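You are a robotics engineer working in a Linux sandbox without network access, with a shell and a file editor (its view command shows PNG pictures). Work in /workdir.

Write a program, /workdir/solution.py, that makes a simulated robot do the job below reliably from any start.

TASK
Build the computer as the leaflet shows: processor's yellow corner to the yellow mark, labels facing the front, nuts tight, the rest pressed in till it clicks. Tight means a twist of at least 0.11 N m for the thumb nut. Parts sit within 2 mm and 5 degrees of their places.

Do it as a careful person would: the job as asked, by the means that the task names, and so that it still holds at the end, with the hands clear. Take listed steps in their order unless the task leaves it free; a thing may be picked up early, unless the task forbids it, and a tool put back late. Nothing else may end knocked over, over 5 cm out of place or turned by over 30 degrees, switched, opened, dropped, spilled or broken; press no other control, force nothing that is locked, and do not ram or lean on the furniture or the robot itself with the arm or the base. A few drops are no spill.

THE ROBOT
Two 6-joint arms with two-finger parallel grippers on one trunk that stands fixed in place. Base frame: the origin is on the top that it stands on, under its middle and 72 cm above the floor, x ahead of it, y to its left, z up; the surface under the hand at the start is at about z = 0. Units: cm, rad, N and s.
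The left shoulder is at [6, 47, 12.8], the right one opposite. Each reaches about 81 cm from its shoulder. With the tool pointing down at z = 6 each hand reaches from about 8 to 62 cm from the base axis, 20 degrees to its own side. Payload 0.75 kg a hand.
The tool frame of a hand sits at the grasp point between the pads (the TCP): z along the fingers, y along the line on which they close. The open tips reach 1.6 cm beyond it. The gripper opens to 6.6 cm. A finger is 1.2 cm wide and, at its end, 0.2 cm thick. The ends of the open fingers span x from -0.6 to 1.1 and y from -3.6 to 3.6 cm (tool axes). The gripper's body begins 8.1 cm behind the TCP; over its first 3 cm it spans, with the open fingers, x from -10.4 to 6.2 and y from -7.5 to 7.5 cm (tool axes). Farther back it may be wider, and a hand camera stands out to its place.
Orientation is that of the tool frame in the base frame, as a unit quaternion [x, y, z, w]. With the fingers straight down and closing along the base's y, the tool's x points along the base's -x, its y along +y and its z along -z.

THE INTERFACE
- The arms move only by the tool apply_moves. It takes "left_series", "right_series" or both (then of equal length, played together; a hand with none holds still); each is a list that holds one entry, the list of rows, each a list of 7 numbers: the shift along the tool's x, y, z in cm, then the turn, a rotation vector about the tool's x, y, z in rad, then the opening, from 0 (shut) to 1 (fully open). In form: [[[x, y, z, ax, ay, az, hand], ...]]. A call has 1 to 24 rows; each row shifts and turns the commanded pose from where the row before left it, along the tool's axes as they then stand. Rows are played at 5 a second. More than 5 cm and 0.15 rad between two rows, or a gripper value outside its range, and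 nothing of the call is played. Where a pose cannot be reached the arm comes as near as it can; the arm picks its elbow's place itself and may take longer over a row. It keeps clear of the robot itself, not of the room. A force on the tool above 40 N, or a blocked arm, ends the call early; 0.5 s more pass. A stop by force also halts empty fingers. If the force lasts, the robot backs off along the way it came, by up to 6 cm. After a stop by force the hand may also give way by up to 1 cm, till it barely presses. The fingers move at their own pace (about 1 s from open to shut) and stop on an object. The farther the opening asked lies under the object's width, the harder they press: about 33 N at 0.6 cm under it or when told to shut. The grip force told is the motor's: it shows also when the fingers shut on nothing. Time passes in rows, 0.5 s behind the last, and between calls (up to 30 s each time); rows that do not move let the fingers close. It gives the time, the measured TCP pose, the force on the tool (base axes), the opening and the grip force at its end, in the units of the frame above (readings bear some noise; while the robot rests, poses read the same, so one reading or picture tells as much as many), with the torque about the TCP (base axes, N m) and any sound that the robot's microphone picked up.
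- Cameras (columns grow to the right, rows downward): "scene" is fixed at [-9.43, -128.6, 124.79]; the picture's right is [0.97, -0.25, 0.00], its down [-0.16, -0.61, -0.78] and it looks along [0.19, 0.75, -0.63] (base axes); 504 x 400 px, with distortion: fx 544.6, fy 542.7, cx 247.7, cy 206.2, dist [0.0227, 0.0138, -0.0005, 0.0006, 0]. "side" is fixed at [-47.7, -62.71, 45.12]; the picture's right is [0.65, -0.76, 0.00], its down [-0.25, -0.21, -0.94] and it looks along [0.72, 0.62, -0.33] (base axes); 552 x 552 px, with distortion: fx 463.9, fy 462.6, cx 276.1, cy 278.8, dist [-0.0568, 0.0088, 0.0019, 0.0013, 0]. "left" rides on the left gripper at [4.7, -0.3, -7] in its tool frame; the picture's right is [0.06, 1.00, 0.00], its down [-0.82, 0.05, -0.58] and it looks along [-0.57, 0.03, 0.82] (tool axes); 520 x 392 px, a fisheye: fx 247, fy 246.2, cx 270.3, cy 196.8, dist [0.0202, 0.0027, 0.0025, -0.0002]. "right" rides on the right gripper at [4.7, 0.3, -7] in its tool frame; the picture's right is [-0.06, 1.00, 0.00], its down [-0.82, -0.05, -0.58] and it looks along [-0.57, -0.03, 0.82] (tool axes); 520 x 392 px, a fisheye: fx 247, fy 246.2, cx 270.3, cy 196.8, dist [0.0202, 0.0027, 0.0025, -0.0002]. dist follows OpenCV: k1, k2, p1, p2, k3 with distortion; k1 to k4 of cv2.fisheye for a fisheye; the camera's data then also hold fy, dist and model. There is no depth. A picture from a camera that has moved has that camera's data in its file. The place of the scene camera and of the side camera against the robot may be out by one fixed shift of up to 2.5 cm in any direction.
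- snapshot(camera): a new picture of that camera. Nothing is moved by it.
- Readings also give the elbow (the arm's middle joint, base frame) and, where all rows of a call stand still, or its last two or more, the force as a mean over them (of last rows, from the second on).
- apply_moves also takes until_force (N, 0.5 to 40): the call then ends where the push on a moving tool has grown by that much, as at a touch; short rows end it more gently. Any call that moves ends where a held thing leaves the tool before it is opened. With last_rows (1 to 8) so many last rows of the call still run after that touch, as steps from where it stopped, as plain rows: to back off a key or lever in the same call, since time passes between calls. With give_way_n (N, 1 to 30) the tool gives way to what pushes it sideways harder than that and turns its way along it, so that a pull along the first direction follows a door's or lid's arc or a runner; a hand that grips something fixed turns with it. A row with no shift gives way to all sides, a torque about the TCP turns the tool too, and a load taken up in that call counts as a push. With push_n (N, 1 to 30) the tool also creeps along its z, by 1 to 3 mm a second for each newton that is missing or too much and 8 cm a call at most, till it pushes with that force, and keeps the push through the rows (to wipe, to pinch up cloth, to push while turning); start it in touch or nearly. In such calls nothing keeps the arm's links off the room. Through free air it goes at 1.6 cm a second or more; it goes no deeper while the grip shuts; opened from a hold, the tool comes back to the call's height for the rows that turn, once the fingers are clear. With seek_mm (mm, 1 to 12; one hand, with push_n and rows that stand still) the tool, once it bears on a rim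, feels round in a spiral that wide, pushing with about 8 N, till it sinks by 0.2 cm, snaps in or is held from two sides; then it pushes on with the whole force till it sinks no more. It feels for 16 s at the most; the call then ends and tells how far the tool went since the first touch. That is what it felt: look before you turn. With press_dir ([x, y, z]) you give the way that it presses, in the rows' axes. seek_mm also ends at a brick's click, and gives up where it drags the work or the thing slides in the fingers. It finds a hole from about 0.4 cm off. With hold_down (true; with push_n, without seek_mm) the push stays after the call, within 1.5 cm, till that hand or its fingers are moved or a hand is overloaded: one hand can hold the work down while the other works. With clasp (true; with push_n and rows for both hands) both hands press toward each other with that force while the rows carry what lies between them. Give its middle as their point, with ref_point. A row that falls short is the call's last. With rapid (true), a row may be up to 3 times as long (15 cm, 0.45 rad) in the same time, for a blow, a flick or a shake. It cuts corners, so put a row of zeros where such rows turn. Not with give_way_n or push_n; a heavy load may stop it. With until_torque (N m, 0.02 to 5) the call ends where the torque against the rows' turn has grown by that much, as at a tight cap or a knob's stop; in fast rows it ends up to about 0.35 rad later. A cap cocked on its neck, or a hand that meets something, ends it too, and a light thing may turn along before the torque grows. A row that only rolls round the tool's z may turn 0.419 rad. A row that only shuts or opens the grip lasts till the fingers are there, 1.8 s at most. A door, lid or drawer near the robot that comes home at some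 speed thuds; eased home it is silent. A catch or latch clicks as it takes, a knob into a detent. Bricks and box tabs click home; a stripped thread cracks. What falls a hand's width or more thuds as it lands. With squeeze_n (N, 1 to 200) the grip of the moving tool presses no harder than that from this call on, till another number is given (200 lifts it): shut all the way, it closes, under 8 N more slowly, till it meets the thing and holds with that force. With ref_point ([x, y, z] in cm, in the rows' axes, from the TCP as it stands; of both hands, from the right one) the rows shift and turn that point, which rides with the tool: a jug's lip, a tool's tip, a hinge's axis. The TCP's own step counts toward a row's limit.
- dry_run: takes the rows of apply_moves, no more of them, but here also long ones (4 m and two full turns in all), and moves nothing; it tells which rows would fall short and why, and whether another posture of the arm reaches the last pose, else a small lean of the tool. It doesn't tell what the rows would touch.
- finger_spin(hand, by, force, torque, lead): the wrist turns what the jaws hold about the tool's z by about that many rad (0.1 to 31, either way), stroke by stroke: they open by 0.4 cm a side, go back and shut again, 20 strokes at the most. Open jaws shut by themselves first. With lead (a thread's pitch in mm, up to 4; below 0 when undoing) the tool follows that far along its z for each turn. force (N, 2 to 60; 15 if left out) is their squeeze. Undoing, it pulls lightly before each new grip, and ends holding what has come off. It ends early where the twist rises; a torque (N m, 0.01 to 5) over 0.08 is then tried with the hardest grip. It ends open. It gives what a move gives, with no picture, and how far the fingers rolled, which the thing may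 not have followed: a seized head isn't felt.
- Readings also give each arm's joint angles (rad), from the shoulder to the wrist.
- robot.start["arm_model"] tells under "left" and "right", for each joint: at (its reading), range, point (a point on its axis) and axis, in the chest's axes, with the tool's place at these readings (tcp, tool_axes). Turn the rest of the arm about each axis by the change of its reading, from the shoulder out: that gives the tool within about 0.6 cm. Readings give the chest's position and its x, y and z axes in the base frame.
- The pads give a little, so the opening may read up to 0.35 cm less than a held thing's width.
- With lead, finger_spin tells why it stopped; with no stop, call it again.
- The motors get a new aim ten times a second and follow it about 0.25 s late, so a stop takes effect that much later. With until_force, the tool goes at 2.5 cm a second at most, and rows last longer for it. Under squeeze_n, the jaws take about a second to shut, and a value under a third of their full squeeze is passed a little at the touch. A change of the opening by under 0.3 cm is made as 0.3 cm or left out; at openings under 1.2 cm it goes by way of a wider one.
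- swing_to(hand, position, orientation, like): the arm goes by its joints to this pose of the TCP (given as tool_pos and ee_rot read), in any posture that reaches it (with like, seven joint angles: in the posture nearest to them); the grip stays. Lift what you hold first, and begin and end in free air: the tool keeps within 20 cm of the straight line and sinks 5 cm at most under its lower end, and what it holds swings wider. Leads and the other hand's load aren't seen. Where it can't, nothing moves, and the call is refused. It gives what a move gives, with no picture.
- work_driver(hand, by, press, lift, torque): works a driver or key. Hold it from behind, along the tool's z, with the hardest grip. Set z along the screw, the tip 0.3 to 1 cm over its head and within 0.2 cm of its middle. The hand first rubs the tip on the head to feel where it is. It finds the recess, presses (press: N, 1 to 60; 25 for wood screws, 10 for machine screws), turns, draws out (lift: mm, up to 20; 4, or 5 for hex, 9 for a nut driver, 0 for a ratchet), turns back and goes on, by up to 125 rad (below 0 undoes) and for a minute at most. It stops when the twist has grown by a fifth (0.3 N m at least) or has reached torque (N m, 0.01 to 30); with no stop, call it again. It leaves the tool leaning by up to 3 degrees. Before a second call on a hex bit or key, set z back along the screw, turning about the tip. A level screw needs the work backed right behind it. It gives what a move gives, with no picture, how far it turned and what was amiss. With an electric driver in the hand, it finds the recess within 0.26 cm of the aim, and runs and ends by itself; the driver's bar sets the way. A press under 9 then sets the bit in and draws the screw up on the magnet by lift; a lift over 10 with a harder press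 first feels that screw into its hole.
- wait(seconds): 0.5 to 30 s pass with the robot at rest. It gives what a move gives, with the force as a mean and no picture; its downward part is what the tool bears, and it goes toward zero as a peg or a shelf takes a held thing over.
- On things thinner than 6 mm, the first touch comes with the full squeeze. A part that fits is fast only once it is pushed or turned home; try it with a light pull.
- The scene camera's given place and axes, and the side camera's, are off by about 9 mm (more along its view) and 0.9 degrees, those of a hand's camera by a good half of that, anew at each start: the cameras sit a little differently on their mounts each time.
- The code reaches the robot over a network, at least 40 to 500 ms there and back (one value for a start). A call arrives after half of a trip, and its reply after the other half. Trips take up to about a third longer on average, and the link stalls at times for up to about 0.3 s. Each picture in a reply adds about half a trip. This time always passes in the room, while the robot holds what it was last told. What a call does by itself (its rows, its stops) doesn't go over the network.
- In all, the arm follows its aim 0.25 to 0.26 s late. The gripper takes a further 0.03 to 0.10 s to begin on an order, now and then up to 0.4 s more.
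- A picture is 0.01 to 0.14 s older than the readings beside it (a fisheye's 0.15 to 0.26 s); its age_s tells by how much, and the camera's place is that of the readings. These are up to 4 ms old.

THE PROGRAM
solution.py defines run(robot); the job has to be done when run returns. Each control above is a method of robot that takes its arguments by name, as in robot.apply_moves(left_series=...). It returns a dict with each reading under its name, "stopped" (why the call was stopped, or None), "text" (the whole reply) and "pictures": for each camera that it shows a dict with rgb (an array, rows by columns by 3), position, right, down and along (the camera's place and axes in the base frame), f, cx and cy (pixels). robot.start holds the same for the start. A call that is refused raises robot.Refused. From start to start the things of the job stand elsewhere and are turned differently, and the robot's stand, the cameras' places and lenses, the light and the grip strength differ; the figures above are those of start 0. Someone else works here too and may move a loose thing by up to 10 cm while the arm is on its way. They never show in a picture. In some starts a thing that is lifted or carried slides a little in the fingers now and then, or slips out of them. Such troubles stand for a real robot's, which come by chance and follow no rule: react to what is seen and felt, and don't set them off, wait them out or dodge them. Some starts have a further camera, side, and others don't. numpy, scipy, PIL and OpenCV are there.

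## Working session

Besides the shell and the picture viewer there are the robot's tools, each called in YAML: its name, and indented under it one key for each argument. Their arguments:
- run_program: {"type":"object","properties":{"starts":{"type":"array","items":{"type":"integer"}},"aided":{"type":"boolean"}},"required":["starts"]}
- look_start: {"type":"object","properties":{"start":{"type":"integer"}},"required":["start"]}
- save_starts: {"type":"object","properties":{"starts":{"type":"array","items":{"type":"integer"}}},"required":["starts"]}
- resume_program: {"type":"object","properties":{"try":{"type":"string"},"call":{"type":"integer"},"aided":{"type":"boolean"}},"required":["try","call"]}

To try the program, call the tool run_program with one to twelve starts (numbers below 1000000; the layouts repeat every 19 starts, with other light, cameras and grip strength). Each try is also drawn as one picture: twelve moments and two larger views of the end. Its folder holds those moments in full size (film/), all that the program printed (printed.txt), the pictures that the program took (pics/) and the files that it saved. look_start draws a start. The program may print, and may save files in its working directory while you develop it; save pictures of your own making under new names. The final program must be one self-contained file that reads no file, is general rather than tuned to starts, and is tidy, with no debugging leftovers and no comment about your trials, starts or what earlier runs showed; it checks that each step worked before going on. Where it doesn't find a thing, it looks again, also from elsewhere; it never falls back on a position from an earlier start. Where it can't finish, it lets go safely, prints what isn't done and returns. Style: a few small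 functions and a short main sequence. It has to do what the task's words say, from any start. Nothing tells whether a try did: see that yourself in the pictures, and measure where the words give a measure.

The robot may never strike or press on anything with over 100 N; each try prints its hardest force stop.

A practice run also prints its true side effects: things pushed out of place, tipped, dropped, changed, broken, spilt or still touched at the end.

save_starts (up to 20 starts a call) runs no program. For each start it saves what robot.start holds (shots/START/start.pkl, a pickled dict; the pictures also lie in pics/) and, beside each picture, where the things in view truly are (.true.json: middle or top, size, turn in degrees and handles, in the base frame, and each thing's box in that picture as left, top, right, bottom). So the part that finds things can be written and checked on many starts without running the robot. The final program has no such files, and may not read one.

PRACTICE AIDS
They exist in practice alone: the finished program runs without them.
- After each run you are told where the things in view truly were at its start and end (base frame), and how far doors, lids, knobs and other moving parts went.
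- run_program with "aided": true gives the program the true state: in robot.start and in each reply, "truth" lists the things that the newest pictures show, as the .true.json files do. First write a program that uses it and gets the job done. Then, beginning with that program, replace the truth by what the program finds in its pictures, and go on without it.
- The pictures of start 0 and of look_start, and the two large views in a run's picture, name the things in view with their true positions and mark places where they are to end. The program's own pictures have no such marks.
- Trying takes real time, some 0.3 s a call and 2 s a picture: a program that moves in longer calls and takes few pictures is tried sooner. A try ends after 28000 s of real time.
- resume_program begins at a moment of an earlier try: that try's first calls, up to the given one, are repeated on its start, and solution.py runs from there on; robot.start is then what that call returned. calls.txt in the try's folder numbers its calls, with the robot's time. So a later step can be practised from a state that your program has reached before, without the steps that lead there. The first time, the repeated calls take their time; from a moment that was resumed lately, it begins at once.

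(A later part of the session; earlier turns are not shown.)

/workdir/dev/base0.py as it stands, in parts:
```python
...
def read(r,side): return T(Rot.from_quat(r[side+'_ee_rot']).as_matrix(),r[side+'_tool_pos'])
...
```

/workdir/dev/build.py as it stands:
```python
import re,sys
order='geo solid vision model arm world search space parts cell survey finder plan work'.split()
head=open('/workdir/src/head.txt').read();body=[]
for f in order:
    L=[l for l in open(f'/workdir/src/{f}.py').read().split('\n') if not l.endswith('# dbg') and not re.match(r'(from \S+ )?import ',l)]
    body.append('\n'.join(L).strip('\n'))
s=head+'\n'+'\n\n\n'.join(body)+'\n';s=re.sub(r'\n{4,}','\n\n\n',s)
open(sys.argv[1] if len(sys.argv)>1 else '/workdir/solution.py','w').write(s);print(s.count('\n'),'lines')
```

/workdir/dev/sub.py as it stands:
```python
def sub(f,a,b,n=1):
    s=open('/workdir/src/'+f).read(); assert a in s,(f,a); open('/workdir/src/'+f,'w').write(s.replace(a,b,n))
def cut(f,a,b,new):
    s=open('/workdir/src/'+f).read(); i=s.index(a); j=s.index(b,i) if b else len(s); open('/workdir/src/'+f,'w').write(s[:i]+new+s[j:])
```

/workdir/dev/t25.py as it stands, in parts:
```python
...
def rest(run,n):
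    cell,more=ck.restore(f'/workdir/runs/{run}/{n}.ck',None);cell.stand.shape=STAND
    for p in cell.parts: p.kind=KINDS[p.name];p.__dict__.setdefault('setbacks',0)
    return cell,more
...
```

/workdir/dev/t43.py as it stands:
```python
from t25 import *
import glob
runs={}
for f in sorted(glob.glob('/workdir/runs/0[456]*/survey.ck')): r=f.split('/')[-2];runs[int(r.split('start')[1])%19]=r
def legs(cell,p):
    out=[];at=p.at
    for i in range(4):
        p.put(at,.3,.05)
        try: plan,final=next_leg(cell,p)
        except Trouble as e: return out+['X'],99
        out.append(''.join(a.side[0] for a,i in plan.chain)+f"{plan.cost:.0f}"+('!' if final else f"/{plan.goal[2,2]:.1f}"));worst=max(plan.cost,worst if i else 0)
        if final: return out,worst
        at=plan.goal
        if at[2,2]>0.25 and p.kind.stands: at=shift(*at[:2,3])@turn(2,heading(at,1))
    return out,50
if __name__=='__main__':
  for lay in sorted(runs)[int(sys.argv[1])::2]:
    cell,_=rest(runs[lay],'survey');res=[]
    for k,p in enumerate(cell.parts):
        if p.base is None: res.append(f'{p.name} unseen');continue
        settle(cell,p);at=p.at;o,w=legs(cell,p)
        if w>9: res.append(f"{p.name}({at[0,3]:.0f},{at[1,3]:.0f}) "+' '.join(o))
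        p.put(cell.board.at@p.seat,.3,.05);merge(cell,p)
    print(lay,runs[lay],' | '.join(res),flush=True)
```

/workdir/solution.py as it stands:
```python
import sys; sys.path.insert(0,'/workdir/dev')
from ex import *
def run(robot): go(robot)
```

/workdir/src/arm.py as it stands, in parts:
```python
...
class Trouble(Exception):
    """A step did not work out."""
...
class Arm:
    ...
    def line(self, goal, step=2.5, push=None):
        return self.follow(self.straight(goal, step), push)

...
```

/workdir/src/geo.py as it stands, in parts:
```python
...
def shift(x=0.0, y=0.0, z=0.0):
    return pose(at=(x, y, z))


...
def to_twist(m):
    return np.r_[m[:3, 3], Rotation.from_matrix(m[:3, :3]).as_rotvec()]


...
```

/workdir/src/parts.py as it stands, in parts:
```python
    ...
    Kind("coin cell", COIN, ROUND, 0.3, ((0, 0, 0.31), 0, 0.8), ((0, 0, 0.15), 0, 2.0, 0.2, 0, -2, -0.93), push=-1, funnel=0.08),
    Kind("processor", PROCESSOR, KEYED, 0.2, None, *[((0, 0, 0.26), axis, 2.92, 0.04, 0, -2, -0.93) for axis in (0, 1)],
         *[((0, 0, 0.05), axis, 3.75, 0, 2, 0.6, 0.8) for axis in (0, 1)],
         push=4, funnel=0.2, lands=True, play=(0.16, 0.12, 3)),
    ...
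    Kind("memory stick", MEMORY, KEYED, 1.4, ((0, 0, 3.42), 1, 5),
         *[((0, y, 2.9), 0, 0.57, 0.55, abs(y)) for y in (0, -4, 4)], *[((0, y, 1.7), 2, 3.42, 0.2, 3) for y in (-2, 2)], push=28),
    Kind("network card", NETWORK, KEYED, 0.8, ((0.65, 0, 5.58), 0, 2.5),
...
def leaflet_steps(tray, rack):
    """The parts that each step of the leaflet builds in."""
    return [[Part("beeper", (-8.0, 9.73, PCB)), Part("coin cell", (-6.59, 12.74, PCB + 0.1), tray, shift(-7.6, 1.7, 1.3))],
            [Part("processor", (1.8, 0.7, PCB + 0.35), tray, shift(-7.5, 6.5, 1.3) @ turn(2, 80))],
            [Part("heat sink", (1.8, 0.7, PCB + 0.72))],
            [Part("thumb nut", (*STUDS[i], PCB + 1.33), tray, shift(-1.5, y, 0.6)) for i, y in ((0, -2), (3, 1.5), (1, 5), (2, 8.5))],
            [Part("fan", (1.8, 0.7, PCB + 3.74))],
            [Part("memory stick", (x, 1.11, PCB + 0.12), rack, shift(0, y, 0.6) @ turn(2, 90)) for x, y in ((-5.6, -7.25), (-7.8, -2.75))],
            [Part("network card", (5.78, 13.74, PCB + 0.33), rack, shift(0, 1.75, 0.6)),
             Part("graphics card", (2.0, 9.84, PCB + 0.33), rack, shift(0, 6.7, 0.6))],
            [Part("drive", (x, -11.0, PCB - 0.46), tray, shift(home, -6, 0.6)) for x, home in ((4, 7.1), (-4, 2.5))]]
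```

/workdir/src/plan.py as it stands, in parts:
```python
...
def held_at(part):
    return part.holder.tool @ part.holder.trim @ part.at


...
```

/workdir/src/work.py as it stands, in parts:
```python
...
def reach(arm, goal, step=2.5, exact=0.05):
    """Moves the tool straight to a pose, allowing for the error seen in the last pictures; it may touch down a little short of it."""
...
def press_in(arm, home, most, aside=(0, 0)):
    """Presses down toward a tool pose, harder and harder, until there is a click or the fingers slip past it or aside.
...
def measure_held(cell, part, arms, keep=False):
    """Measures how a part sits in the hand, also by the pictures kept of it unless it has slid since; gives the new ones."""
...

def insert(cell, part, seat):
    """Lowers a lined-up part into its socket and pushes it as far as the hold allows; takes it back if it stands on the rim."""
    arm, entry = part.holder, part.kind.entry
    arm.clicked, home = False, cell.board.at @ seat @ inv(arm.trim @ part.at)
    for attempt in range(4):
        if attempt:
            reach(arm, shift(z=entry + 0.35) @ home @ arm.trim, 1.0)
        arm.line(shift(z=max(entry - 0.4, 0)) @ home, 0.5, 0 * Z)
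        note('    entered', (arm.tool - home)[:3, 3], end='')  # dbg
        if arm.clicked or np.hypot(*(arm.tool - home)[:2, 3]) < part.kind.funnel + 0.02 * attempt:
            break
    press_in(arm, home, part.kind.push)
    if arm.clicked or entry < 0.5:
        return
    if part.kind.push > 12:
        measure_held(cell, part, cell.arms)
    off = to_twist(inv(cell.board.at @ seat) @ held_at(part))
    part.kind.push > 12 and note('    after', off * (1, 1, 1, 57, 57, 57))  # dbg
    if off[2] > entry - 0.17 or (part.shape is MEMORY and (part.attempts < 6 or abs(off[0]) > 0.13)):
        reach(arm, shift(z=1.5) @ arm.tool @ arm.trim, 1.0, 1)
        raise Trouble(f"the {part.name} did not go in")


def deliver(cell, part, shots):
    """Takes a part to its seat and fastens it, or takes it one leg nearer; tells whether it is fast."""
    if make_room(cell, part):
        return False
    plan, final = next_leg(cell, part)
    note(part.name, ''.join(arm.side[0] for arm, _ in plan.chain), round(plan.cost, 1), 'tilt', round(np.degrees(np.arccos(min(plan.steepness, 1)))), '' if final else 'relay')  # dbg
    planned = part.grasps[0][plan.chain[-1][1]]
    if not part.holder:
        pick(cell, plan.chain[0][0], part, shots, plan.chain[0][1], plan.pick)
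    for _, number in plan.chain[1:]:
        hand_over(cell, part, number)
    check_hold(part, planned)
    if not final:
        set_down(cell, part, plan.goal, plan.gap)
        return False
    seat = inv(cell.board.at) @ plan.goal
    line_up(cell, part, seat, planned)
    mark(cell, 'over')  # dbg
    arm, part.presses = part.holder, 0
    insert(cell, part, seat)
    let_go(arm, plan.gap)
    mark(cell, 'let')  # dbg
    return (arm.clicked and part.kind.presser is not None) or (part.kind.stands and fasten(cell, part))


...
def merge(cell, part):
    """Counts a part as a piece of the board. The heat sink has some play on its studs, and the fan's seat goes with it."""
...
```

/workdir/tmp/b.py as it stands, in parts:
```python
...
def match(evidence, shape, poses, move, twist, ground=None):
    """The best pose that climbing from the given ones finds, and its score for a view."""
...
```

```bash
cd /workdir/dev; cat > t47.py <<'EOF'
import re,glob,sys,numpy as np
name=sys.argv[1];lim=float(sys.argv[2]);out=[]
for f in sorted(glob.glob('/workdir/runs/0[5-9]*/log.txt')):
    on=False;k=None
    for l in open(f):
        if re.match(r'^[a-z ]+ [lr]+ [\d.]+ tilt',l): on=l.startswith(name)
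        if l.startswith('@over'): k=int(re.findall(r'\d+',l)[0])
        if on and 'entered' in l and 'N [' in l:
            m=re.findall(r'(\d+)N \[([^\]]*)\]',l);v=np.array([x[1].split() for x in m],float);F=np.array([int(x[0]) for x in m])
            i=np.argmax(v[:,2]<lim)
            out.append((k,*v[i:i+2,:2].mean(0),F[-1] if 'CLICK' in l else 99))
out=np.array(out)
for k in np.unique(out[:,0]):
    o=out[out[:,0]==k]
    for a,n in ((1,'x'),(2,'y')): print(int(k),n,' '.join(f"{r[a]*100:.0f}:{int(r[3]) if r[3]<99 else 'F'}" for r in o[np.argsort(o[:,a])]))
EOF
python t47.py "memory stick" 0.58; python t47.py fan 0.3; python t47.py "graphics" 0.4; python t47.py "network" 0.4; sed -n '/@over10/,/@in10/p' ../runs/062_start91/log.txt | sed 's/  */ /g' | cut -c1-330
```

```text
9 x -16:F -15:F -11:F -9:24 -8:16 -7:12 -7:16 -6:20 -6:12 -5:16 -4:16 -4:16 -4:16 -3:16 -2:16 -2:16 -0:16 0:12 0:F 0:12 0:12 0:16 1:F 1:16 2:24 2:F 3:12 3:16 4:12 5:F 6:F 6:F 6:F 7:F 8:F 8:28 8:F 10:F
9 y -8:16 -8:16 -8:12 -4:16 -3:24 -3:24 -2:12 -2:F -2:16 -2:16 -2:16 -2:F -0:16 0:20 0:F 0:16 0:F 1:F 2:12 2:16 2:16 2:16 2:12 2:F 4:28 4:F 4:F 4:12 4:F 4:F 4:F 5:12 5:F 5:F 6:16 8:16 9:F 10:12
10 x -13:28 -12:28 -10:20 -6:12 -5:8 -5:12 -5:16 -4:32 -4:12 -2:16 -2:12 -1:20 -0:F -0:16 -0:12 0:12 2:28 2:F 2:24 4:F 4:16 4:28 5:16 6:24 6:16 6:28 8:F 9:28
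10 y -7:28 -2:20 -2:28 -2:F -1:12 -0:12 -0:12 0:28 0:16 0:16 0:20 0:16 1:16 1:32 1:16 1:12 2:28 2:F 2:24 2:28 2:12 2:16 2:8 4:28 4:12 4:F 5:F 12:24
8 x -17:20 -6:20 -6:20 -4:20 -3:20 -3:24 -3:F -2:F -2:F -2:12 -2:24 -0:16 0:20 0:F 2:20 2:16 2:20 2:F 3:24 3:28 3:24 4:20 4:24 4:20 5:16 5:24 6:16 6:20 6:20 8:20 15:F 18:12
8 y -11:F -10:F -6:16 -6:F -4:16 -3:12 -2:20 -2:F -2:24 -1:20 -0:20 0:24 0:24 1:20 2:F 2:20 2:20 4:F 4:20 4:20 6:12 6:16 6:20 7:24 7:24 8:28 8:16 8:24 9:20 10:20 10:20 10:20
12 x -14:8 -5:8 -4:12 -3:12 -3:8 -2:16 -2:8 -2:12 -2:8 -1:8 0:8 0:8 0:12 0:12 1:8 1:12 2:12 2:12 2:8 3:16 3:8 4:12 4:12 4:8 4:8 7:12
12 y -15:8 -5:8 -4:12 -4:8 -4:8 -2:8 -2:8 -2:12 -1:12 -0:8 -0:8 -0:12 0:12 0:12 0:12 0:8 0:12 1:12 1:8 2:8 3:16 4:8 4:8 4:12 6:12 6:16
11 x -15:16 -11:20 -8:8 -6:4 -6:8 -4:12 -4:4 -3:F -3:8 -2:8 -2:8 -2:4 -2:12 -1:8 -1:8 -1:4 0:8 0:8 1:12 2:4 2:4 2:4 3:4 3:4 5:8
11 y -12:F -11:8 -8:4 -7:12 -6:8 -5:12 -4:4 -4:8 -4:8 -4:8 -4:8 -2:4 -2:8 -2:4 -2:4 -2:4 -1:8 -1:16 0:8 0:4 1:4 1:12 4:8 7:20 10:4
@over10 1093
 entered [-0.03 -0.01 1.22] 0N [-0.01 -0.08 1.25] 4N [-0.01 -0.1 1.08] 4N [0.08 0.07 0.85] 4N [0.03 0.04 0.66] 4N [0.03 0.04 0.64] 8N [0.03 0.04 0.47] 8N [0.04 0.05 0.42] 12N [0.03 0.05 0.4 ] 16N [0.04 0.01 0.31] 20N [0.04 0.01 0.31] 24N [0.03 0.02 0.22] 28N [0.02 0.02 0.2 ] 
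@let10 1109
@in10 1109
```

```bash
cd /workdir/dev; cat > e.py <<'EOF'
from sub import *
cut('work.py','def insert(','def deliver(','''def enter(arm, part, home):
    """Lowers a held part into the mouth of its socket, anew while it comes down aside."""
    for attempt in range(4):
        if attempt:
            reach(arm, shift(z=part.kind.entry + 0.35) @ home @ arm.trim, 1.0)
        arm.line(shift(z=max(part.kind.entry - 0.4, 0)) @ home, 0.5, 0 * Z)
        note('    entered', (arm.tool - home)[:3, 3], end='')  # dbg
        if arm.clicked or np.hypot(*(arm.tool - home)[:2, 3]) < part.kind.funnel + 0.02 * attempt:
            break


def insert(cell, part, seat):
    """Pushes a lined-up part in as far as the hold allows, feeling to both sides for a narrow slot; takes it back if it stands on the rim."""
    arm, entry = part.holder, part.kind.entry
    arm.clicked = False
    for aside in (0, -0.03, 0.05, -0.08) if part.shape is MEMORY else (0,):
        home = cell.board.at @ shift(aside) @ seat @ inv(arm.trim @ part.at)
        enter(arm, part, home)
        press_in(arm, home, part.kind.push)
        if arm.clicked or entry < 0.5:
            return
    if part.kind.push > 12:
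        measure_held(cell, part, cell.arms)
    off = to_twist(inv(cell.board.at @ seat) @ held_at(part))
    part.kind.push > 12 and note('    after', off * (1, 1, 1, 57, 57, 57))  # dbg
    if off[2] > entry - 0.17 or (part.shape is MEMORY and (part.attempts < 5 or abs(off[0]) > 0.13)):
        reach(arm, shift(z=1.5) @ arm.tool @ arm.trim, 1.0, 1)
        raise Trouble(f"the {part.name} did not go in")


''')
sub('parts.py','for y in (-2, 2)], push=28),','for y in (-2, 2)], push=24),')
sub('parts.py','((-5.6, -7.25), (-7.8, -2.75))','((-5.63, -7.25), (-7.82, -2.75))')
EOF
python e.py; sed -n '/@in1 /,/@in3/p' ../runs/062_start86/log.txt | sed 's/  */ /g' | cut -c1-200;  sed -n '1,/@in0/p' ../runs/062_start86/log.txt | sed 's/  */ /g' | cut -c1-200
```

```text
@in1 287
 merits [286, 286]
 refined ['113/129', '134/161']
processor r 0.6 tilt 10 
 refined ['113/129', '136/161', '215/216']
 straddle 0.87 [-0.07 0.02 0.04] width 0.32
!! the processor was missed ['', '']
@trouble2 314
 merits [-54, 254]
 refined ['83/84', '78/81']
processor r 10.2 tilt 57 relay
 refined ['95/96', '92/95', '110/111']
 straddle 0.49 [-0.07 -0.01 0.05] held 98 117 [-0. -0.02 0.19] [-0.07 -0.06 0.09]
 merits [-66, 297]
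 refined ['154/176', '103/122']
processor l 0.0 tilt 0 
 refined ['154/176', '104/122', '191/216']
 straddle 0.18 [-0.02 0.01 -0.03] held 150 180 [0.01 0.04 0.16] [ 0.26 -0.07 -0.02]
 carrier board 859 0.7
 lined 1 [ 0.05 -0.01 0.06] [-0.2 -0.1 0. ]
@over2 390
 entered [0.05 0.11 0.05] 0N [ 0.05 0.12 -0.02] 4N [ 0.06 0.11 -0.03] 
@let2 396
 refined ['188/189', '128/150']
 seen [0.03 0.03 0.44]
@in2 405
 merits [1248, 1251]
 refined ['224/230', '158/185']
heat sink r 0.9 tilt 20 
 refined ['225/233', '154/180', '265/275']
 straddle 1.78 [ 0.04 -0.03 0.04] held 228 246 [-0. -0.15 1.97] [-0.6 0.04 0.07]
 carrier board 784 0.67
 lined 1 [-0.02 0.02 -0.11] [ 0.3 -0.2 -0.2]
@over3 437
 entered [-0.12 -0.13 0.18] entered [-0.02 -0.06 0.93] 0N [-0.05 0.04 1.11] 4N [-0.07 -0.12 0.93] 4N [ 0.05 -0.01 0.86] 
@let3 450
 refined ['112/191', '129/175']
 seen [0.08 0.02 1.17]
@in3 458
 carrier board 1888 0.87
 carrier tray 407 0.92
 carrier rack 470 0.94
 merits [26, 37, 43]
 refined ['30/31', '39/40']
 dot [0.96 0.3 ] [ 0. -0. 1.]
beeper r 3.7 tilt 20 
 refined ['30/31', '39/40', '38/39']
 straddle 0.38 [ 0.03 -0.03 -0.07] held 27 28 [0. 0.18 0.49] [ 1. -0.05 -0. ]
 held 26 44 [0. 0.18 0.48] [ 0.79 -0.07 -0.01]
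 carrier board 664 0.75
 held 16 41 [0.01 0.18 0.47] [ 0.9 -0.03 -0. ]
 lined 1 [-0.01 0.01 -0.06] [ 0. -0.1 -0.1]
@over0 165
 entered [0.06 0.02 0.29] 0N [0.04 0.01 0.13] 0N [ 0.02 -0.06 0.11] 4N [0.05 0.02 0.13] 8N [0.06 0.02 0.12] 12N [0.06 0.01 0.12] 
@let0 174
 carrier board 458 0.92
 0N [-0.01 -0.02 0.11] 4N [-0.08 0.01 0. ] CLICK 
@in0 189
```

```bash
cd /workdir/dev; cat > t48.py <<'EOF'
import re,glob,sys,numpy as np
name=sys.argv[1]
for f in sorted(glob.glob('/workdir/runs/0[5-9]*/log.txt')):
    on=False;out=[];L=open(f).read().split('\n')
    for i,l in enumerate(L):
        if re.match(r'^[a-z ]+ [lr]+ [\d.]+ tilt',l): on=l.startswith(name);head=l[len(name):]
        if on and 'straddle' in l:
            s=re.sub(r'\s+',' ',l+(L[i+1] if 'held' not in l and 'width' not in l else ''))
            z=re.search(r'straddle \S+ \[([^\]]*)\]',s)[1].split()[2];h=re.search(r'held \d+ \d+ \[([^\]]*)\]',s)
            out.append(f"{head.strip()} {z}->{h[1].split()[2] if h else 'MISS'}")
        if on and l.startswith('!!'): out.append(l[3:50])
    if out: print(f.split('/')[-2],' | '.join(out))
EOF
python t48.py processor | cut -c1-220; python t48.py coin | tail -22 | cut -c1-200
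```

```text
050_start24 r 0.6 tilt 10 -0.01->0.06
050_start25 r 0.1 tilt 0 -0.05->0.1
051_start28 r 0.8 tilt 10 0.02->MISS | the processor was missed [None, None] | r 1.1 tilt 10 -0.01->0.23
052_start29 r 0.6 tilt 10 -0.03->0.22
052_start30 r 0.6 tilt 10 0.01->0.28
052_start31 r 0.9 tilt 10 0.02->0.25
052_start32 r 0.6 tilt 10 -0.03->0.22
053_start34 r 0.1 tilt 0 -0.1->0.11
053_start37 r 0.5 tilt 10 -0.->0.25
053_start47 r 0.7 tilt 10 0.02->0.24
053_start49 r 0.7 tilt 10 0.01->0.26
054_start52 r 0.7 tilt 10 -0.02->0.29 | no place for the left hand to go ['', '']
054_start54 r 0.8 tilt 10 0.01->0.24
054_start55 r 0.6 tilt 10 0.04->0.25
054_start57 r 0.2 tilt 10 -0.01->0.24
055_start63 r 0.1 tilt 0 -0.05->0.14 | the right arm was stopped: stopped in row 4 (ri | no way to hold the processor ['', ''] | no way to hold the processor ['', ''] | no way to hold the processor ['', ''] | no way to h
055_start65 r 0.8 tilt 10 0.02->0.23
055_start70 r 0.6 tilt 10 0.02->0.28
055_start74 r 0.6 tilt 10 -0.04->0.24 | the right hand was held up ['', '']
057_start76 l 0.5 tilt 0 -0.07->0.13
058_start76 r 14.3 tilt 57 relay 0.16->-0.05 | the processor is not where it was ['', ''] | l 1.3 tilt 0 -0.08->0.12
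058_start77 l 12.2 tilt 67 relay 0.2->-0.08 | l 0.3 tilt 0 0.12->0.13 | the left arm was stopped: stopped in row 7 (lef | l 0.0 tilt 0 -0.08->0.13
059_start63 r 0.1 tilt 0 -0.07->0.14
059_start77 r 0.7 tilt 10 -0.04->0.23
059_start79 r 0.6 tilt 10 0.02->0.28
059_start80 r 0.6 tilt 10 0.02->0.27
060_start81 r 0.6 tilt 10 -0.->0.24
060_start83 r 0.6 tilt 10 -0.01->0.26
060_start84 r 0.9 tilt 10 0.01->0.24
060_start85 r 0.8 tilt 10 0.01->0.23
061_start104 r 0.8 tilt 10 0.05->0.25
061_start89 r 0.6 tilt 10 0.01->0.3 | the right arm was stopped: stopped in row 11 (r | l 0.2 tilt 0 -0.06->0.16
061_start95 r 0.2 tilt 10 -0.01->0.27
061_start97 r 0.8 tilt 10 0.01->0.24
062_start86 r 0.6 tilt 10 0.04->MISS | the processor was missed ['', ''] | r 10.2 tilt 57 relay 0.05->0.19 | l 0.0 tilt 0 -0.03->0.16
062_start87 r 0.6 tilt 10 -0.03->0.24
062_start88 r 0.9 tilt 10 0.02->0.23
062_start91 r 0.1 tilt 0 -0.11->0.11
054_start55 cell r 2.2 tilt 0 relay -0.03->-0.06 | cell l 10.4 tilt 0 0.12->0.06
054_start57 cell r 3.8 tilt 10 relay -0.05->-0.07 | cell l 12.1 tilt 0 0.15->0.11 | the right arm was stopped: None ['', ''] | the right arm was stopped: None ['', '']
055_start63 cell r 12.9 tilt 10 -0.06->-0.02
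055_start65 cell r 3.1 tilt 0 relay -0.05->-0.07 | cell l 10.8 tilt 0 0.23->0.14
055_start70 cell r 3.2 tilt 0 relay -0.15->-0.2 | cell l 10.8 tilt 0 0.19->0.1
055_start74 cell r 2.2 tilt 0 relay -0.03->-0.08 | cell l 10.5 tilt 0 0.18->0.13
059_start63 cell r 12.9 tilt 10 -0.06->-0.04
059_start77 cell r 3.1 tilt 0 relay -0.01->-0.06 | cell l 12.2 tilt 0 0.22->0.08
059_start79 cell r 3.1 tilt 0 relay -0.13->-0.1 | cell l 9.9 tilt 0 0.17->0.04
059_start80 cell r 3.1 tilt 0 relay -0.09->-0.12 | cell l 10.8 tilt 0 0.16->0.07
060_start81 cell r 3.1 tilt 0 relay -0.13->-0.17 | cell l 11.5 tilt 0 0.16->0.12
060_start83 cell r 3.1 tilt 0 relay -0.1->-0.15 | cell l 11.4 tilt 0 0.18->0.09
060_start84 cell r 3.1 tilt 0 relay 0.01->0.02 | cell l 11.4 tilt 0 0.29->0.08
060_start85 cell r 3.1 tilt 0 relay -0.06->-0.12 | cell l 11.2 tilt 0 0.15->0.07
061_start104 cell r 3.1 tilt 0 relay -0.09->-0.15 | cell l 11.5 tilt 0 0.2->0.09
061_start89 cell r 3.2 tilt 0 relay -0.01->-0.04 | cell l 11.0 tilt 0 0.2->0.11
061_start95 cell r 3.1 tilt 0 relay -0.17->-0.18 | cell l 11.5 tilt 0 0.3->0.22 | the left arm was stopped: stopped in row 7 (lef | cell l 11.5 tilt 0 0.16->0.09
061_start97 cell r 3.1 tilt 0 relay -0.06->-0. | cell l 10.2 tilt 0 0.36->0.11
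062_start86 cell r 3.1 tilt 0 relay -0.09->-0.08 | cell l 11.1 tilt 0 0.23->0.09
062_start87 cell r 3.1 tilt 0 relay -0.06->-0.03 | cell l 10.9 tilt 0 0.18->0.1
062_start88 cell r 3.1 tilt 0 relay -0.1->-0.08 | cell l 10.1 tilt 0 0.18->0.07
062_start91 cell r 12.9 tilt 10 -0.13->-0.16
```

```bash
cd /workdir/dev; cat > e.py <<'EOF'
from sub import *
sub('parts.py','''*[((0, 0, 0.26), axis, 2.92, 0.04, 0, -2, -0.93) for axis in (0, 1)],
         *[((0, 0, 0.05), axis, 3.75, 0, 2, 0.6, 0.8) for axis in (0, 1)],''','''
         *[((0, 0, 0.26), axis, 2.92, 0.04, *rest) for axis in (0, 1) for rest in ((0, -2, -0.99), (2.5, -0.99, -0.93))],
         *[((0, 0, 0.05), axis, 3.75, 0, 2, 0.6, 0.8) for axis in (0, 1)],''')
sub('parts.py','None, \n','None,\n')
EOF
python e.py; cat > t44.py <<'EOF'
from t43 import *
for lay in sorted(runs):
    cell,_=rest(runs[lay],'survey')
    for k in (0,1): p=cell.parts[k];p.put(cell.board.at@p.seat,.3,.05);merge(cell,p)
    p=cell.parts[2];print(lay,*legs(cell,p)[0],end=' | ',flush=True)
EOF
python t44.py; python build.py; python chk.py; wc ../solution.py; cp ../solution.py ../tmp/built063.py
```

```text
0 r1! | 1 r0/1.0 l0! | 2 r0/1.0 l0! | 3 r0/1.0 l0! | 4 r0/1.0 l0! | 5 r0/1.0 l0! | 6 r0! | 7 r0/1.0 l0! | 8 r0/1.0 l0! | 9 r0/1.0 l0! | 10 r0/1.0 l0! | 11 r0/1.0 l0! | 12 r0/1.0 l0! | 13 r0/1.0 l0! | 14 r0/1.0 l0! | 15 r0! | 16 r0/1.0 l0! | 17 r0/1.0 l0! | 18 r0/1.0 l0! | 2189 lines
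unused ['run'] ['__builtins__', '__doc__', 'run']
twice []
  2189  14542 115144 ../solution.py
```

```bash
cd /workdir; cmp solution.py tmp/built063.py && echo same; wc solution.py; ls; ls runs 2>/dev/null | tail
```

```text
same
  2189  14542 115144 solution.py
dev
exp.py
mont.py
pics
runs
shots
solution.py
src
start0
summ.py
tmp
060_start84
060_start85
061_start104
061_start89
061_start95
061_start97
062_start86
062_start87
062_start88
062_start91
```

run_program:
  starts: [90,92,112,94]

```text
start 90: the program ran to its end; ended at 2688 s after 1412 calls; force stops 0; side effects: none; picture: runs/063_start90/film.png
truly, at the start (base frame, cm): processor middle [23.1, -21.8, 1.5], turned -1.0 degrees; heat sink middle [53.3, -38.7, 1.7], turned 47.0 degrees; thumb nut middle [28.7, -17.2, 1.5], turned 155.0 degrees; thumb nut middle [29.3, -22.3, 2.6], turned -81.0 degrees; thumb nut middle [29.8, -25.8, 2.6], turned -81.0 degrees; thumb nut middle [30.4, -29.2, 2.6], turned -81.0 degrees; cooling fan middle [25.5, -36.6, 1.4], turned -22.0 degrees; memory stick middle [30.1, 35.5, 2.3], turned 25.0 degrees; memory stick middle [32.0, 31.4, 2.3], turned 25.0 degrees; graphics card middle [25.9, 44.7, 4.1], turned -65.0 degrees; network card middle [28.5, 40.5, 3.7], turned -65.0 degrees; disk drive middle [34.9, -32.6, 5.6], turned -81.0 degrees; disk drive middle [39.5, -31.8, 5.6], turned -81.0 degrees; coin cell middle [23.8, -26.5, 1.5], turned -81.0 degrees; beeper middle [16.3, -2.4, 0.6], turned 178.0 degrees; mainboard frame middle [33.8, 4.0, 2.5], turned -90.0 degrees
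truly, at the end (base frame, cm): processor middle [35.4, 5.0, 2.5], turned -90.0 degrees; heat sink middle [35.5, 5.0, 4.4], turned 90.0 degrees; thumb nut middle [38.4, 9.7, 5.3], turned 132.0 degrees; thumb nut middle [32.4, 0.3, 5.3], turned 96.0 degrees; thumb nut middle [32.4, 9.7, 5.3], turned 17.0 degrees; thumb nut middle [38.4, 0.3, 5.3], turned -4.0 degrees; cooling fan middle [35.5, 5.0, 6.5], turned -90.0 degrees; memory stick middle [25.8, 5.4, 3.9], turned -90.0 degrees; memory stick middle [28.0, 5.4, 3.9], turned -90.0 degrees; graphics card middle [35.6, 14.7, 5.9], turned -90.0 degrees; network card middle [39.3, 18.7, 5.5], turned -90.0 degrees; disk drive middle [29.7, -6.7, 6.6], turned -90.0 degrees; disk drive middle [37.7, -6.7, 6.6], turned -90.0 degrees; coin cell middle [27.0, 17.0, 2.4], turned -127.0 degrees; beeper middle [25.6, 14.0, 2.6], turned 44.0 degrees; card holder middle [28.7, 38.3, 1.3], turned -66.0 degrees
All parts are built in.

start 92: the program ran to its end; ended at 3030 s after 1574 calls; force stops 0; side effects: none; picture: runs/063_start92/film.png
truly, at the start (base frame, cm): processor middle [23.0, -18.1, 1.5], turned -11.0 degrees; heat sink middle [15.2, -31.6, 1.8], turned -13.0 degrees; thumb nut middle [29.0, -16.2, 2.6], turned -91.0 degrees; thumb nut middle [29.0, -19.7, 2.6], turned -91.0 degrees; thumb nut middle [28.9, -23.2, 2.6], turned -91.0 degrees; thumb nut middle [28.3, -30.7, 1.5], turned -79.0 degrees; cooling fan middle [53.3, -32.8, 0.8], turned 180.0 degrees; memory stick middle [29.6, 34.5, 2.3], turned -23.0 degrees; memory stick middle [27.8, 30.4, 2.3], turned -23.0 degrees; graphics card middle [33.5, 43.8, 4.1], turned -113.0 degrees; network card middle [38.8, 29.2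, 1.0], turned 24.0 degrees; disk drive middle [32.7, -30.8, 5.6], turned -91.0 degrees; disk drive middle [37.3, -30.9, 5.6], turned -91.0 degrees; coin cell middle [22.8, -22.9, 1.5], turned -91.0 degrees; beeper middle [44.9, -28.7, 0.6], turned 168.0 degrees; mainboard frame middle [33.8, 4.0, 2.5], turned -90.0 degrees
truly, at the end (base frame, cm): processor middle [35.4, 4.9, 2.5], turned -91.0 degrees; heat sink middle [35.3, 4.8, 4.4], turned -91.0 degrees; thumb nut middle [38.4, 9.6, 5.3], turned -141.0 degrees; thumb nut middle [32.3, 0.2, 5.3], turned -143.0 degrees; thumb nut middle [32.4, 9.6, 5.3], turned 15.0 degrees; thumb nut middle [38.3, 0.2, 5.3], turned 61.0 degrees; cooling fan middle [35.3, 4.8, 6.5], turned 180.0 degrees; memory stick middle [25.7, 5.4, 3.9], turned -91.0 degrees; memory stick middle [27.9, 5.4, 3.9], turned -90.0 degrees; graphics card middle [35.6, 14.6, 5.9], turned -91.0 degrees; network card middle [39.4, 18.5, 5.5], turned -90.0 degrees; disk drive middle [29.4, -6.7, 6.6], turned -91.0 degrees; disk drive middle [37.4, -6.8, 6.6], turned -91.0 degrees; coin cell middle [27.1, 17.0, 2.4], turned -16.0 degrees; beeper middle [25.6, 14.0, 2.6], turned 80.0 degrees; card holder middle [30.7, 37.2, 1.3], turned -113.0 degrees
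thumb nut: trying again, as the thumb nut did not go in
thumb nut: trying again, as the thumb nut did not go in
All parts are built in.

start 112: the program ran to its end; ended at 2571 s after 1492 calls; force stops 0; side effects: none; picture: runs/063_start112/film.png
truly, at the start (base frame, cm): processor middle [29.8, -18.5, 1.5], turned -13.0 degrees; heat sink middle [43.3, -21.8, 2.3], turned -90.0 degrees; thumb nut middle [34.8, -15.2, 1.5], turned 28.0 degrees; thumb nut middle [35.7, -20.3, 2.6], turned -93.0 degrees; thumb nut middle [35.5, -23.8, 2.6], turned -93.0 degrees; thumb nut middle [34.4, -30.0, 1.5], turned 102.0 degrees; cooling fan middle [38.3, -44.2, 0.8], turned 85.0 degrees; memory stick middle [31.0, 34.6, 2.3], turned 34.0 degrees; memory stick middle [33.5, 31.0, 2.3], turned 34.0 degrees; graphics card middle [25.3, 43.0, 4.1], turned -56.0 degrees; network card middle [34.5, 41.4, 2.3], turned 125.0 degrees; disk drive middle [39.0, -31.6, 5.6], turned -93.0 degrees; disk drive middle [43.6, -31.8, 5.6], turned -93.0 degrees; coin cell middle [29.4, -23.3, 1.5], turned -93.0 degrees; beeper middle [19.1, -23.3, 0.6], turned -117.0 degrees; mainboard frame middle [33.8, 4.0, 2.5], turned -90.0 degrees
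truly, at the end (base frame, cm): processor middle [35.4, 4.4, 2.5], turned -90.0 degrees; heat sink middle [35.4, 4.4, 4.4], turned 90.0 degrees; thumb nut middle [38.4, 9.1, 5.3], turned 44.0 degrees; thumb nut middle [32.3, -0.3, 5.3], turned -12.0 degrees; thumb nut middle [32.4, 9.1, 5.3], turned 13.0 degrees; thumb nut middle [38.3, -0.3, 5.3], turned 14.0 degrees; cooling fan middle [35.4, 4.4, 6.5], turned 90.0 degrees; memory stick middle [25.7, 4.9, 3.9], turned -90.0 degrees; memory stick middle [28.0, 4.8, 3.9], turned -90.0 degrees; graphics card middle [35.6, 14.2, 5.9], turned -90.0 degrees; network card middle [39.4, 18.0, 5.5], turned -90.0 degrees; disk drive middle [29.5, -7.3, 6.6], turned -91.0 degrees; disk drive middle [37.5, -7.3, 6.6], turned -91.0 degrees; coin cell middle [27.0, 16.5, 2.4], turned -93.0 degrees; beeper middle [25.6, 13.5, 2.6], turned 122.0 degrees; card holder middle [29.2, 37.2, 1.3], turned -55.0 degrees
graphics card: trying again, as the graphics card has slid in the fingers
All parts are built in.

start 94: the program ran to its end; ended at 2850 s after 1530 calls; force stops 0; side effects: none; picture: runs/063_start94/film.png
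truly, at the start (base frame, cm): processor middle [30.3, -18.3, 1.5], turned -12.0 degrees; heat sink middle [43.9, -21.4, 2.3], turned -89.0 degrees; thumb nut middle [36.3, -16.6, 2.6], turned -92.0 degrees; thumb nut middle [36.2, -20.1, 2.6], turned -92.0 degrees; thumb nut middle [36.1, -23.6, 2.6], turned -92.0 degrees; thumb nut middle [38.2, -41.1, 0.9], turned 64.0 degrees; cooling fan middle [50.2, -42.7, 0.8], turned -86.0 degrees; memory stick middle [29.8, 32.0, 2.3], turned -14.0 degrees; memory stick middle [28.7, 27.6, 2.3], turned -14.0 degrees; graphics card middle [32.2, 41.8, 4.1], turned -104.0 degrees; network card middle [18.3, 30.3, 0.9], turned -135.0 degrees; disk drive middle [39.8, -31.2, 5.6], turned -92.0 degrees; disk drive middle [44.4, -31.4, 5.6], turned -92.0 degrees; coin cell middle [30.0, -23.1, 1.5], turned -92.0 degrees; beeper middle [17.1, -7.5, 0.6], turned -48.0 degrees; mainboard frame middle [33.8, 4.0, 2.5], turned -90.0 degrees
truly, at the end (base frame, cm): processor middle [35.5, 4.5, 2.5], turned -90.0 degrees; heat sink middle [35.4, 4.5, 4.4], turned 90.0 degrees; thumb nut middle [38.5, 9.2, 5.3], turned -112.0 degrees; thumb nut middle [32.5, -0.2, 5.3], turned 78.0 degrees; thumb nut middle [32.5, 9.2, 5.3], turned 12.0 degrees; thumb nut middle [38.5, -0.2, 5.3], turned -146.0 degrees; cooling fan middle [35.4, 4.5, 6.5], turned 180.0 degrees; memory stick middle [25.9, 4.9, 3.9], turned -90.0 degrees; memory stick middle [28.1, 4.9, 4.0], turned -90.0 degrees; graphics card middle [35.8, 14.2, 5.9], turned -90.0 degrees; network card middle [39.5, 18.1, 5.5], turned -90.0 degrees; disk drive middle [29.6, -7.2, 6.6], turned -91.0 degrees; disk drive middle [37.6, -7.2, 6.6], turned -90.0 degrees; coin cell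 middle [27.2, 16.5, 2.4], turned -150.0 degrees; beeper middle [25.7, 13.5, 2.6], turned 161.0 degrees; card holder middle [30.3, 34.9, 1.3], turned -104.0 degrees
thumb nut: trying again, as the thumb nut did not go in
thumb nut: trying again, as the thumb nut did not go in
All parts are built in.
```

View /workdir/runs/063_start92/film.png

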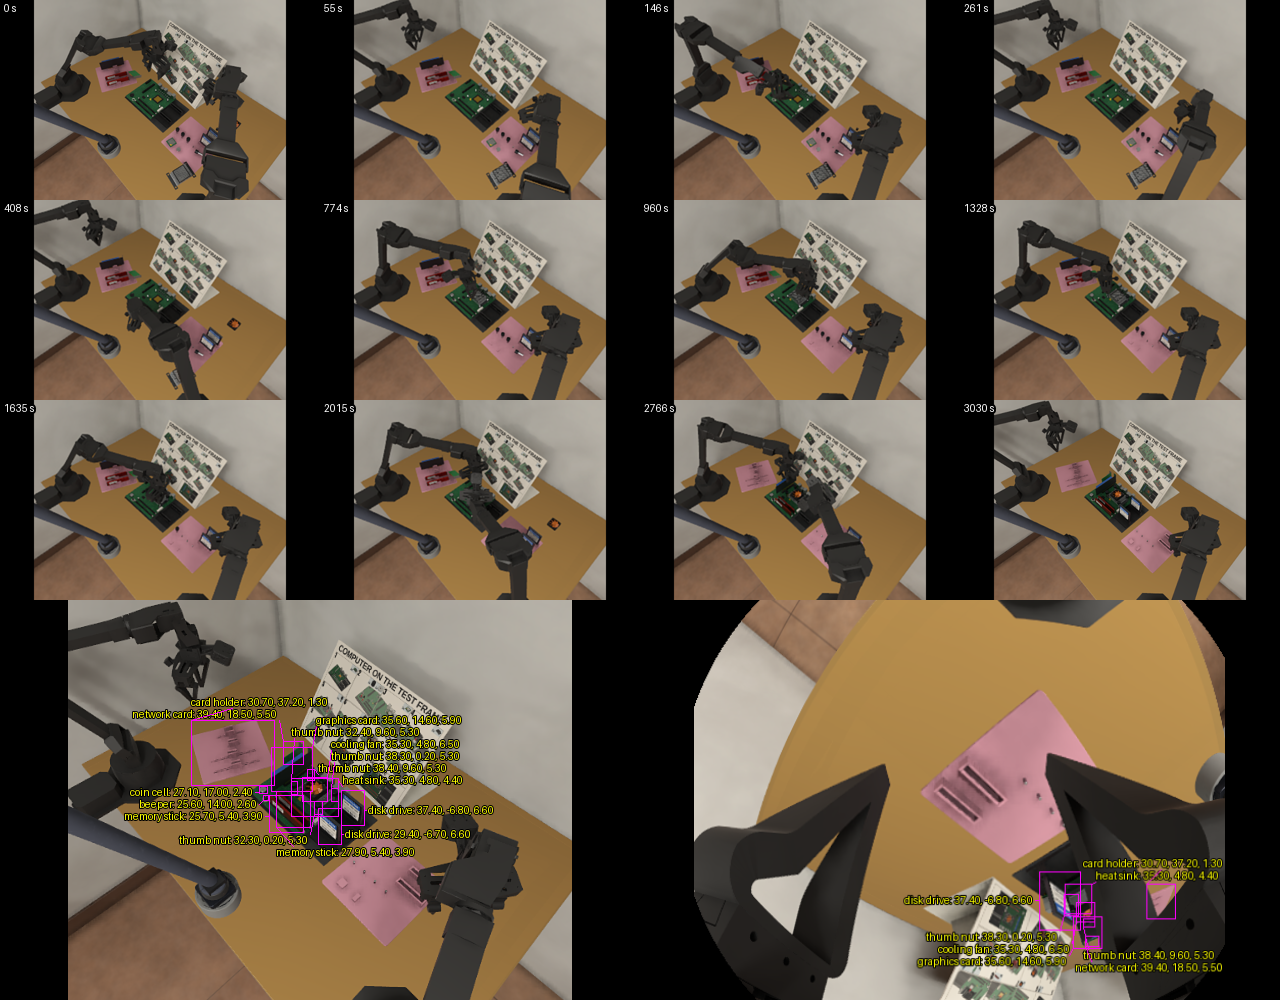

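```bash
cd /workdir; ls runs/063_start92 runs/063_start92/film; cat runs/063_start92/printed.txt | head -20; cat src/head.txt
```

```text
runs/063_start92:
calls.txt
film
film.png
pics
printed.txt
solution.py

runs/063_start92/film:
00_0s.png
01_55s.png
02_146s.png
03_261s.png
04_408s.png
05_774s.png
06_960s.png
07_1328s.png
08_1635s.png
09_2015s.png
10_2766s.png
11_3030s.png
thumb nut: trying again, as the thumb nut did not go in
thumb nut: trying again, as the thumb nut did not go in
All parts are built in.
"""Builds the computer that the leaflet shows, with two arms and their hand cameras.

The arms are calibrated on the mainboard, and all things are found by matching their shapes to the pictures.
Each part is then taken, passed on or set upright where its grasp requires that, lined up over its socket
while the other hand's camera watches, and pressed or screwed home. A step that fails is tried anew.
"""
import contextlib
import functools
import itertools
import re

import cv2
import numpy as np
from scipy.spatial import ConvexHull
from scipy.spatial.transform import Rotation
```

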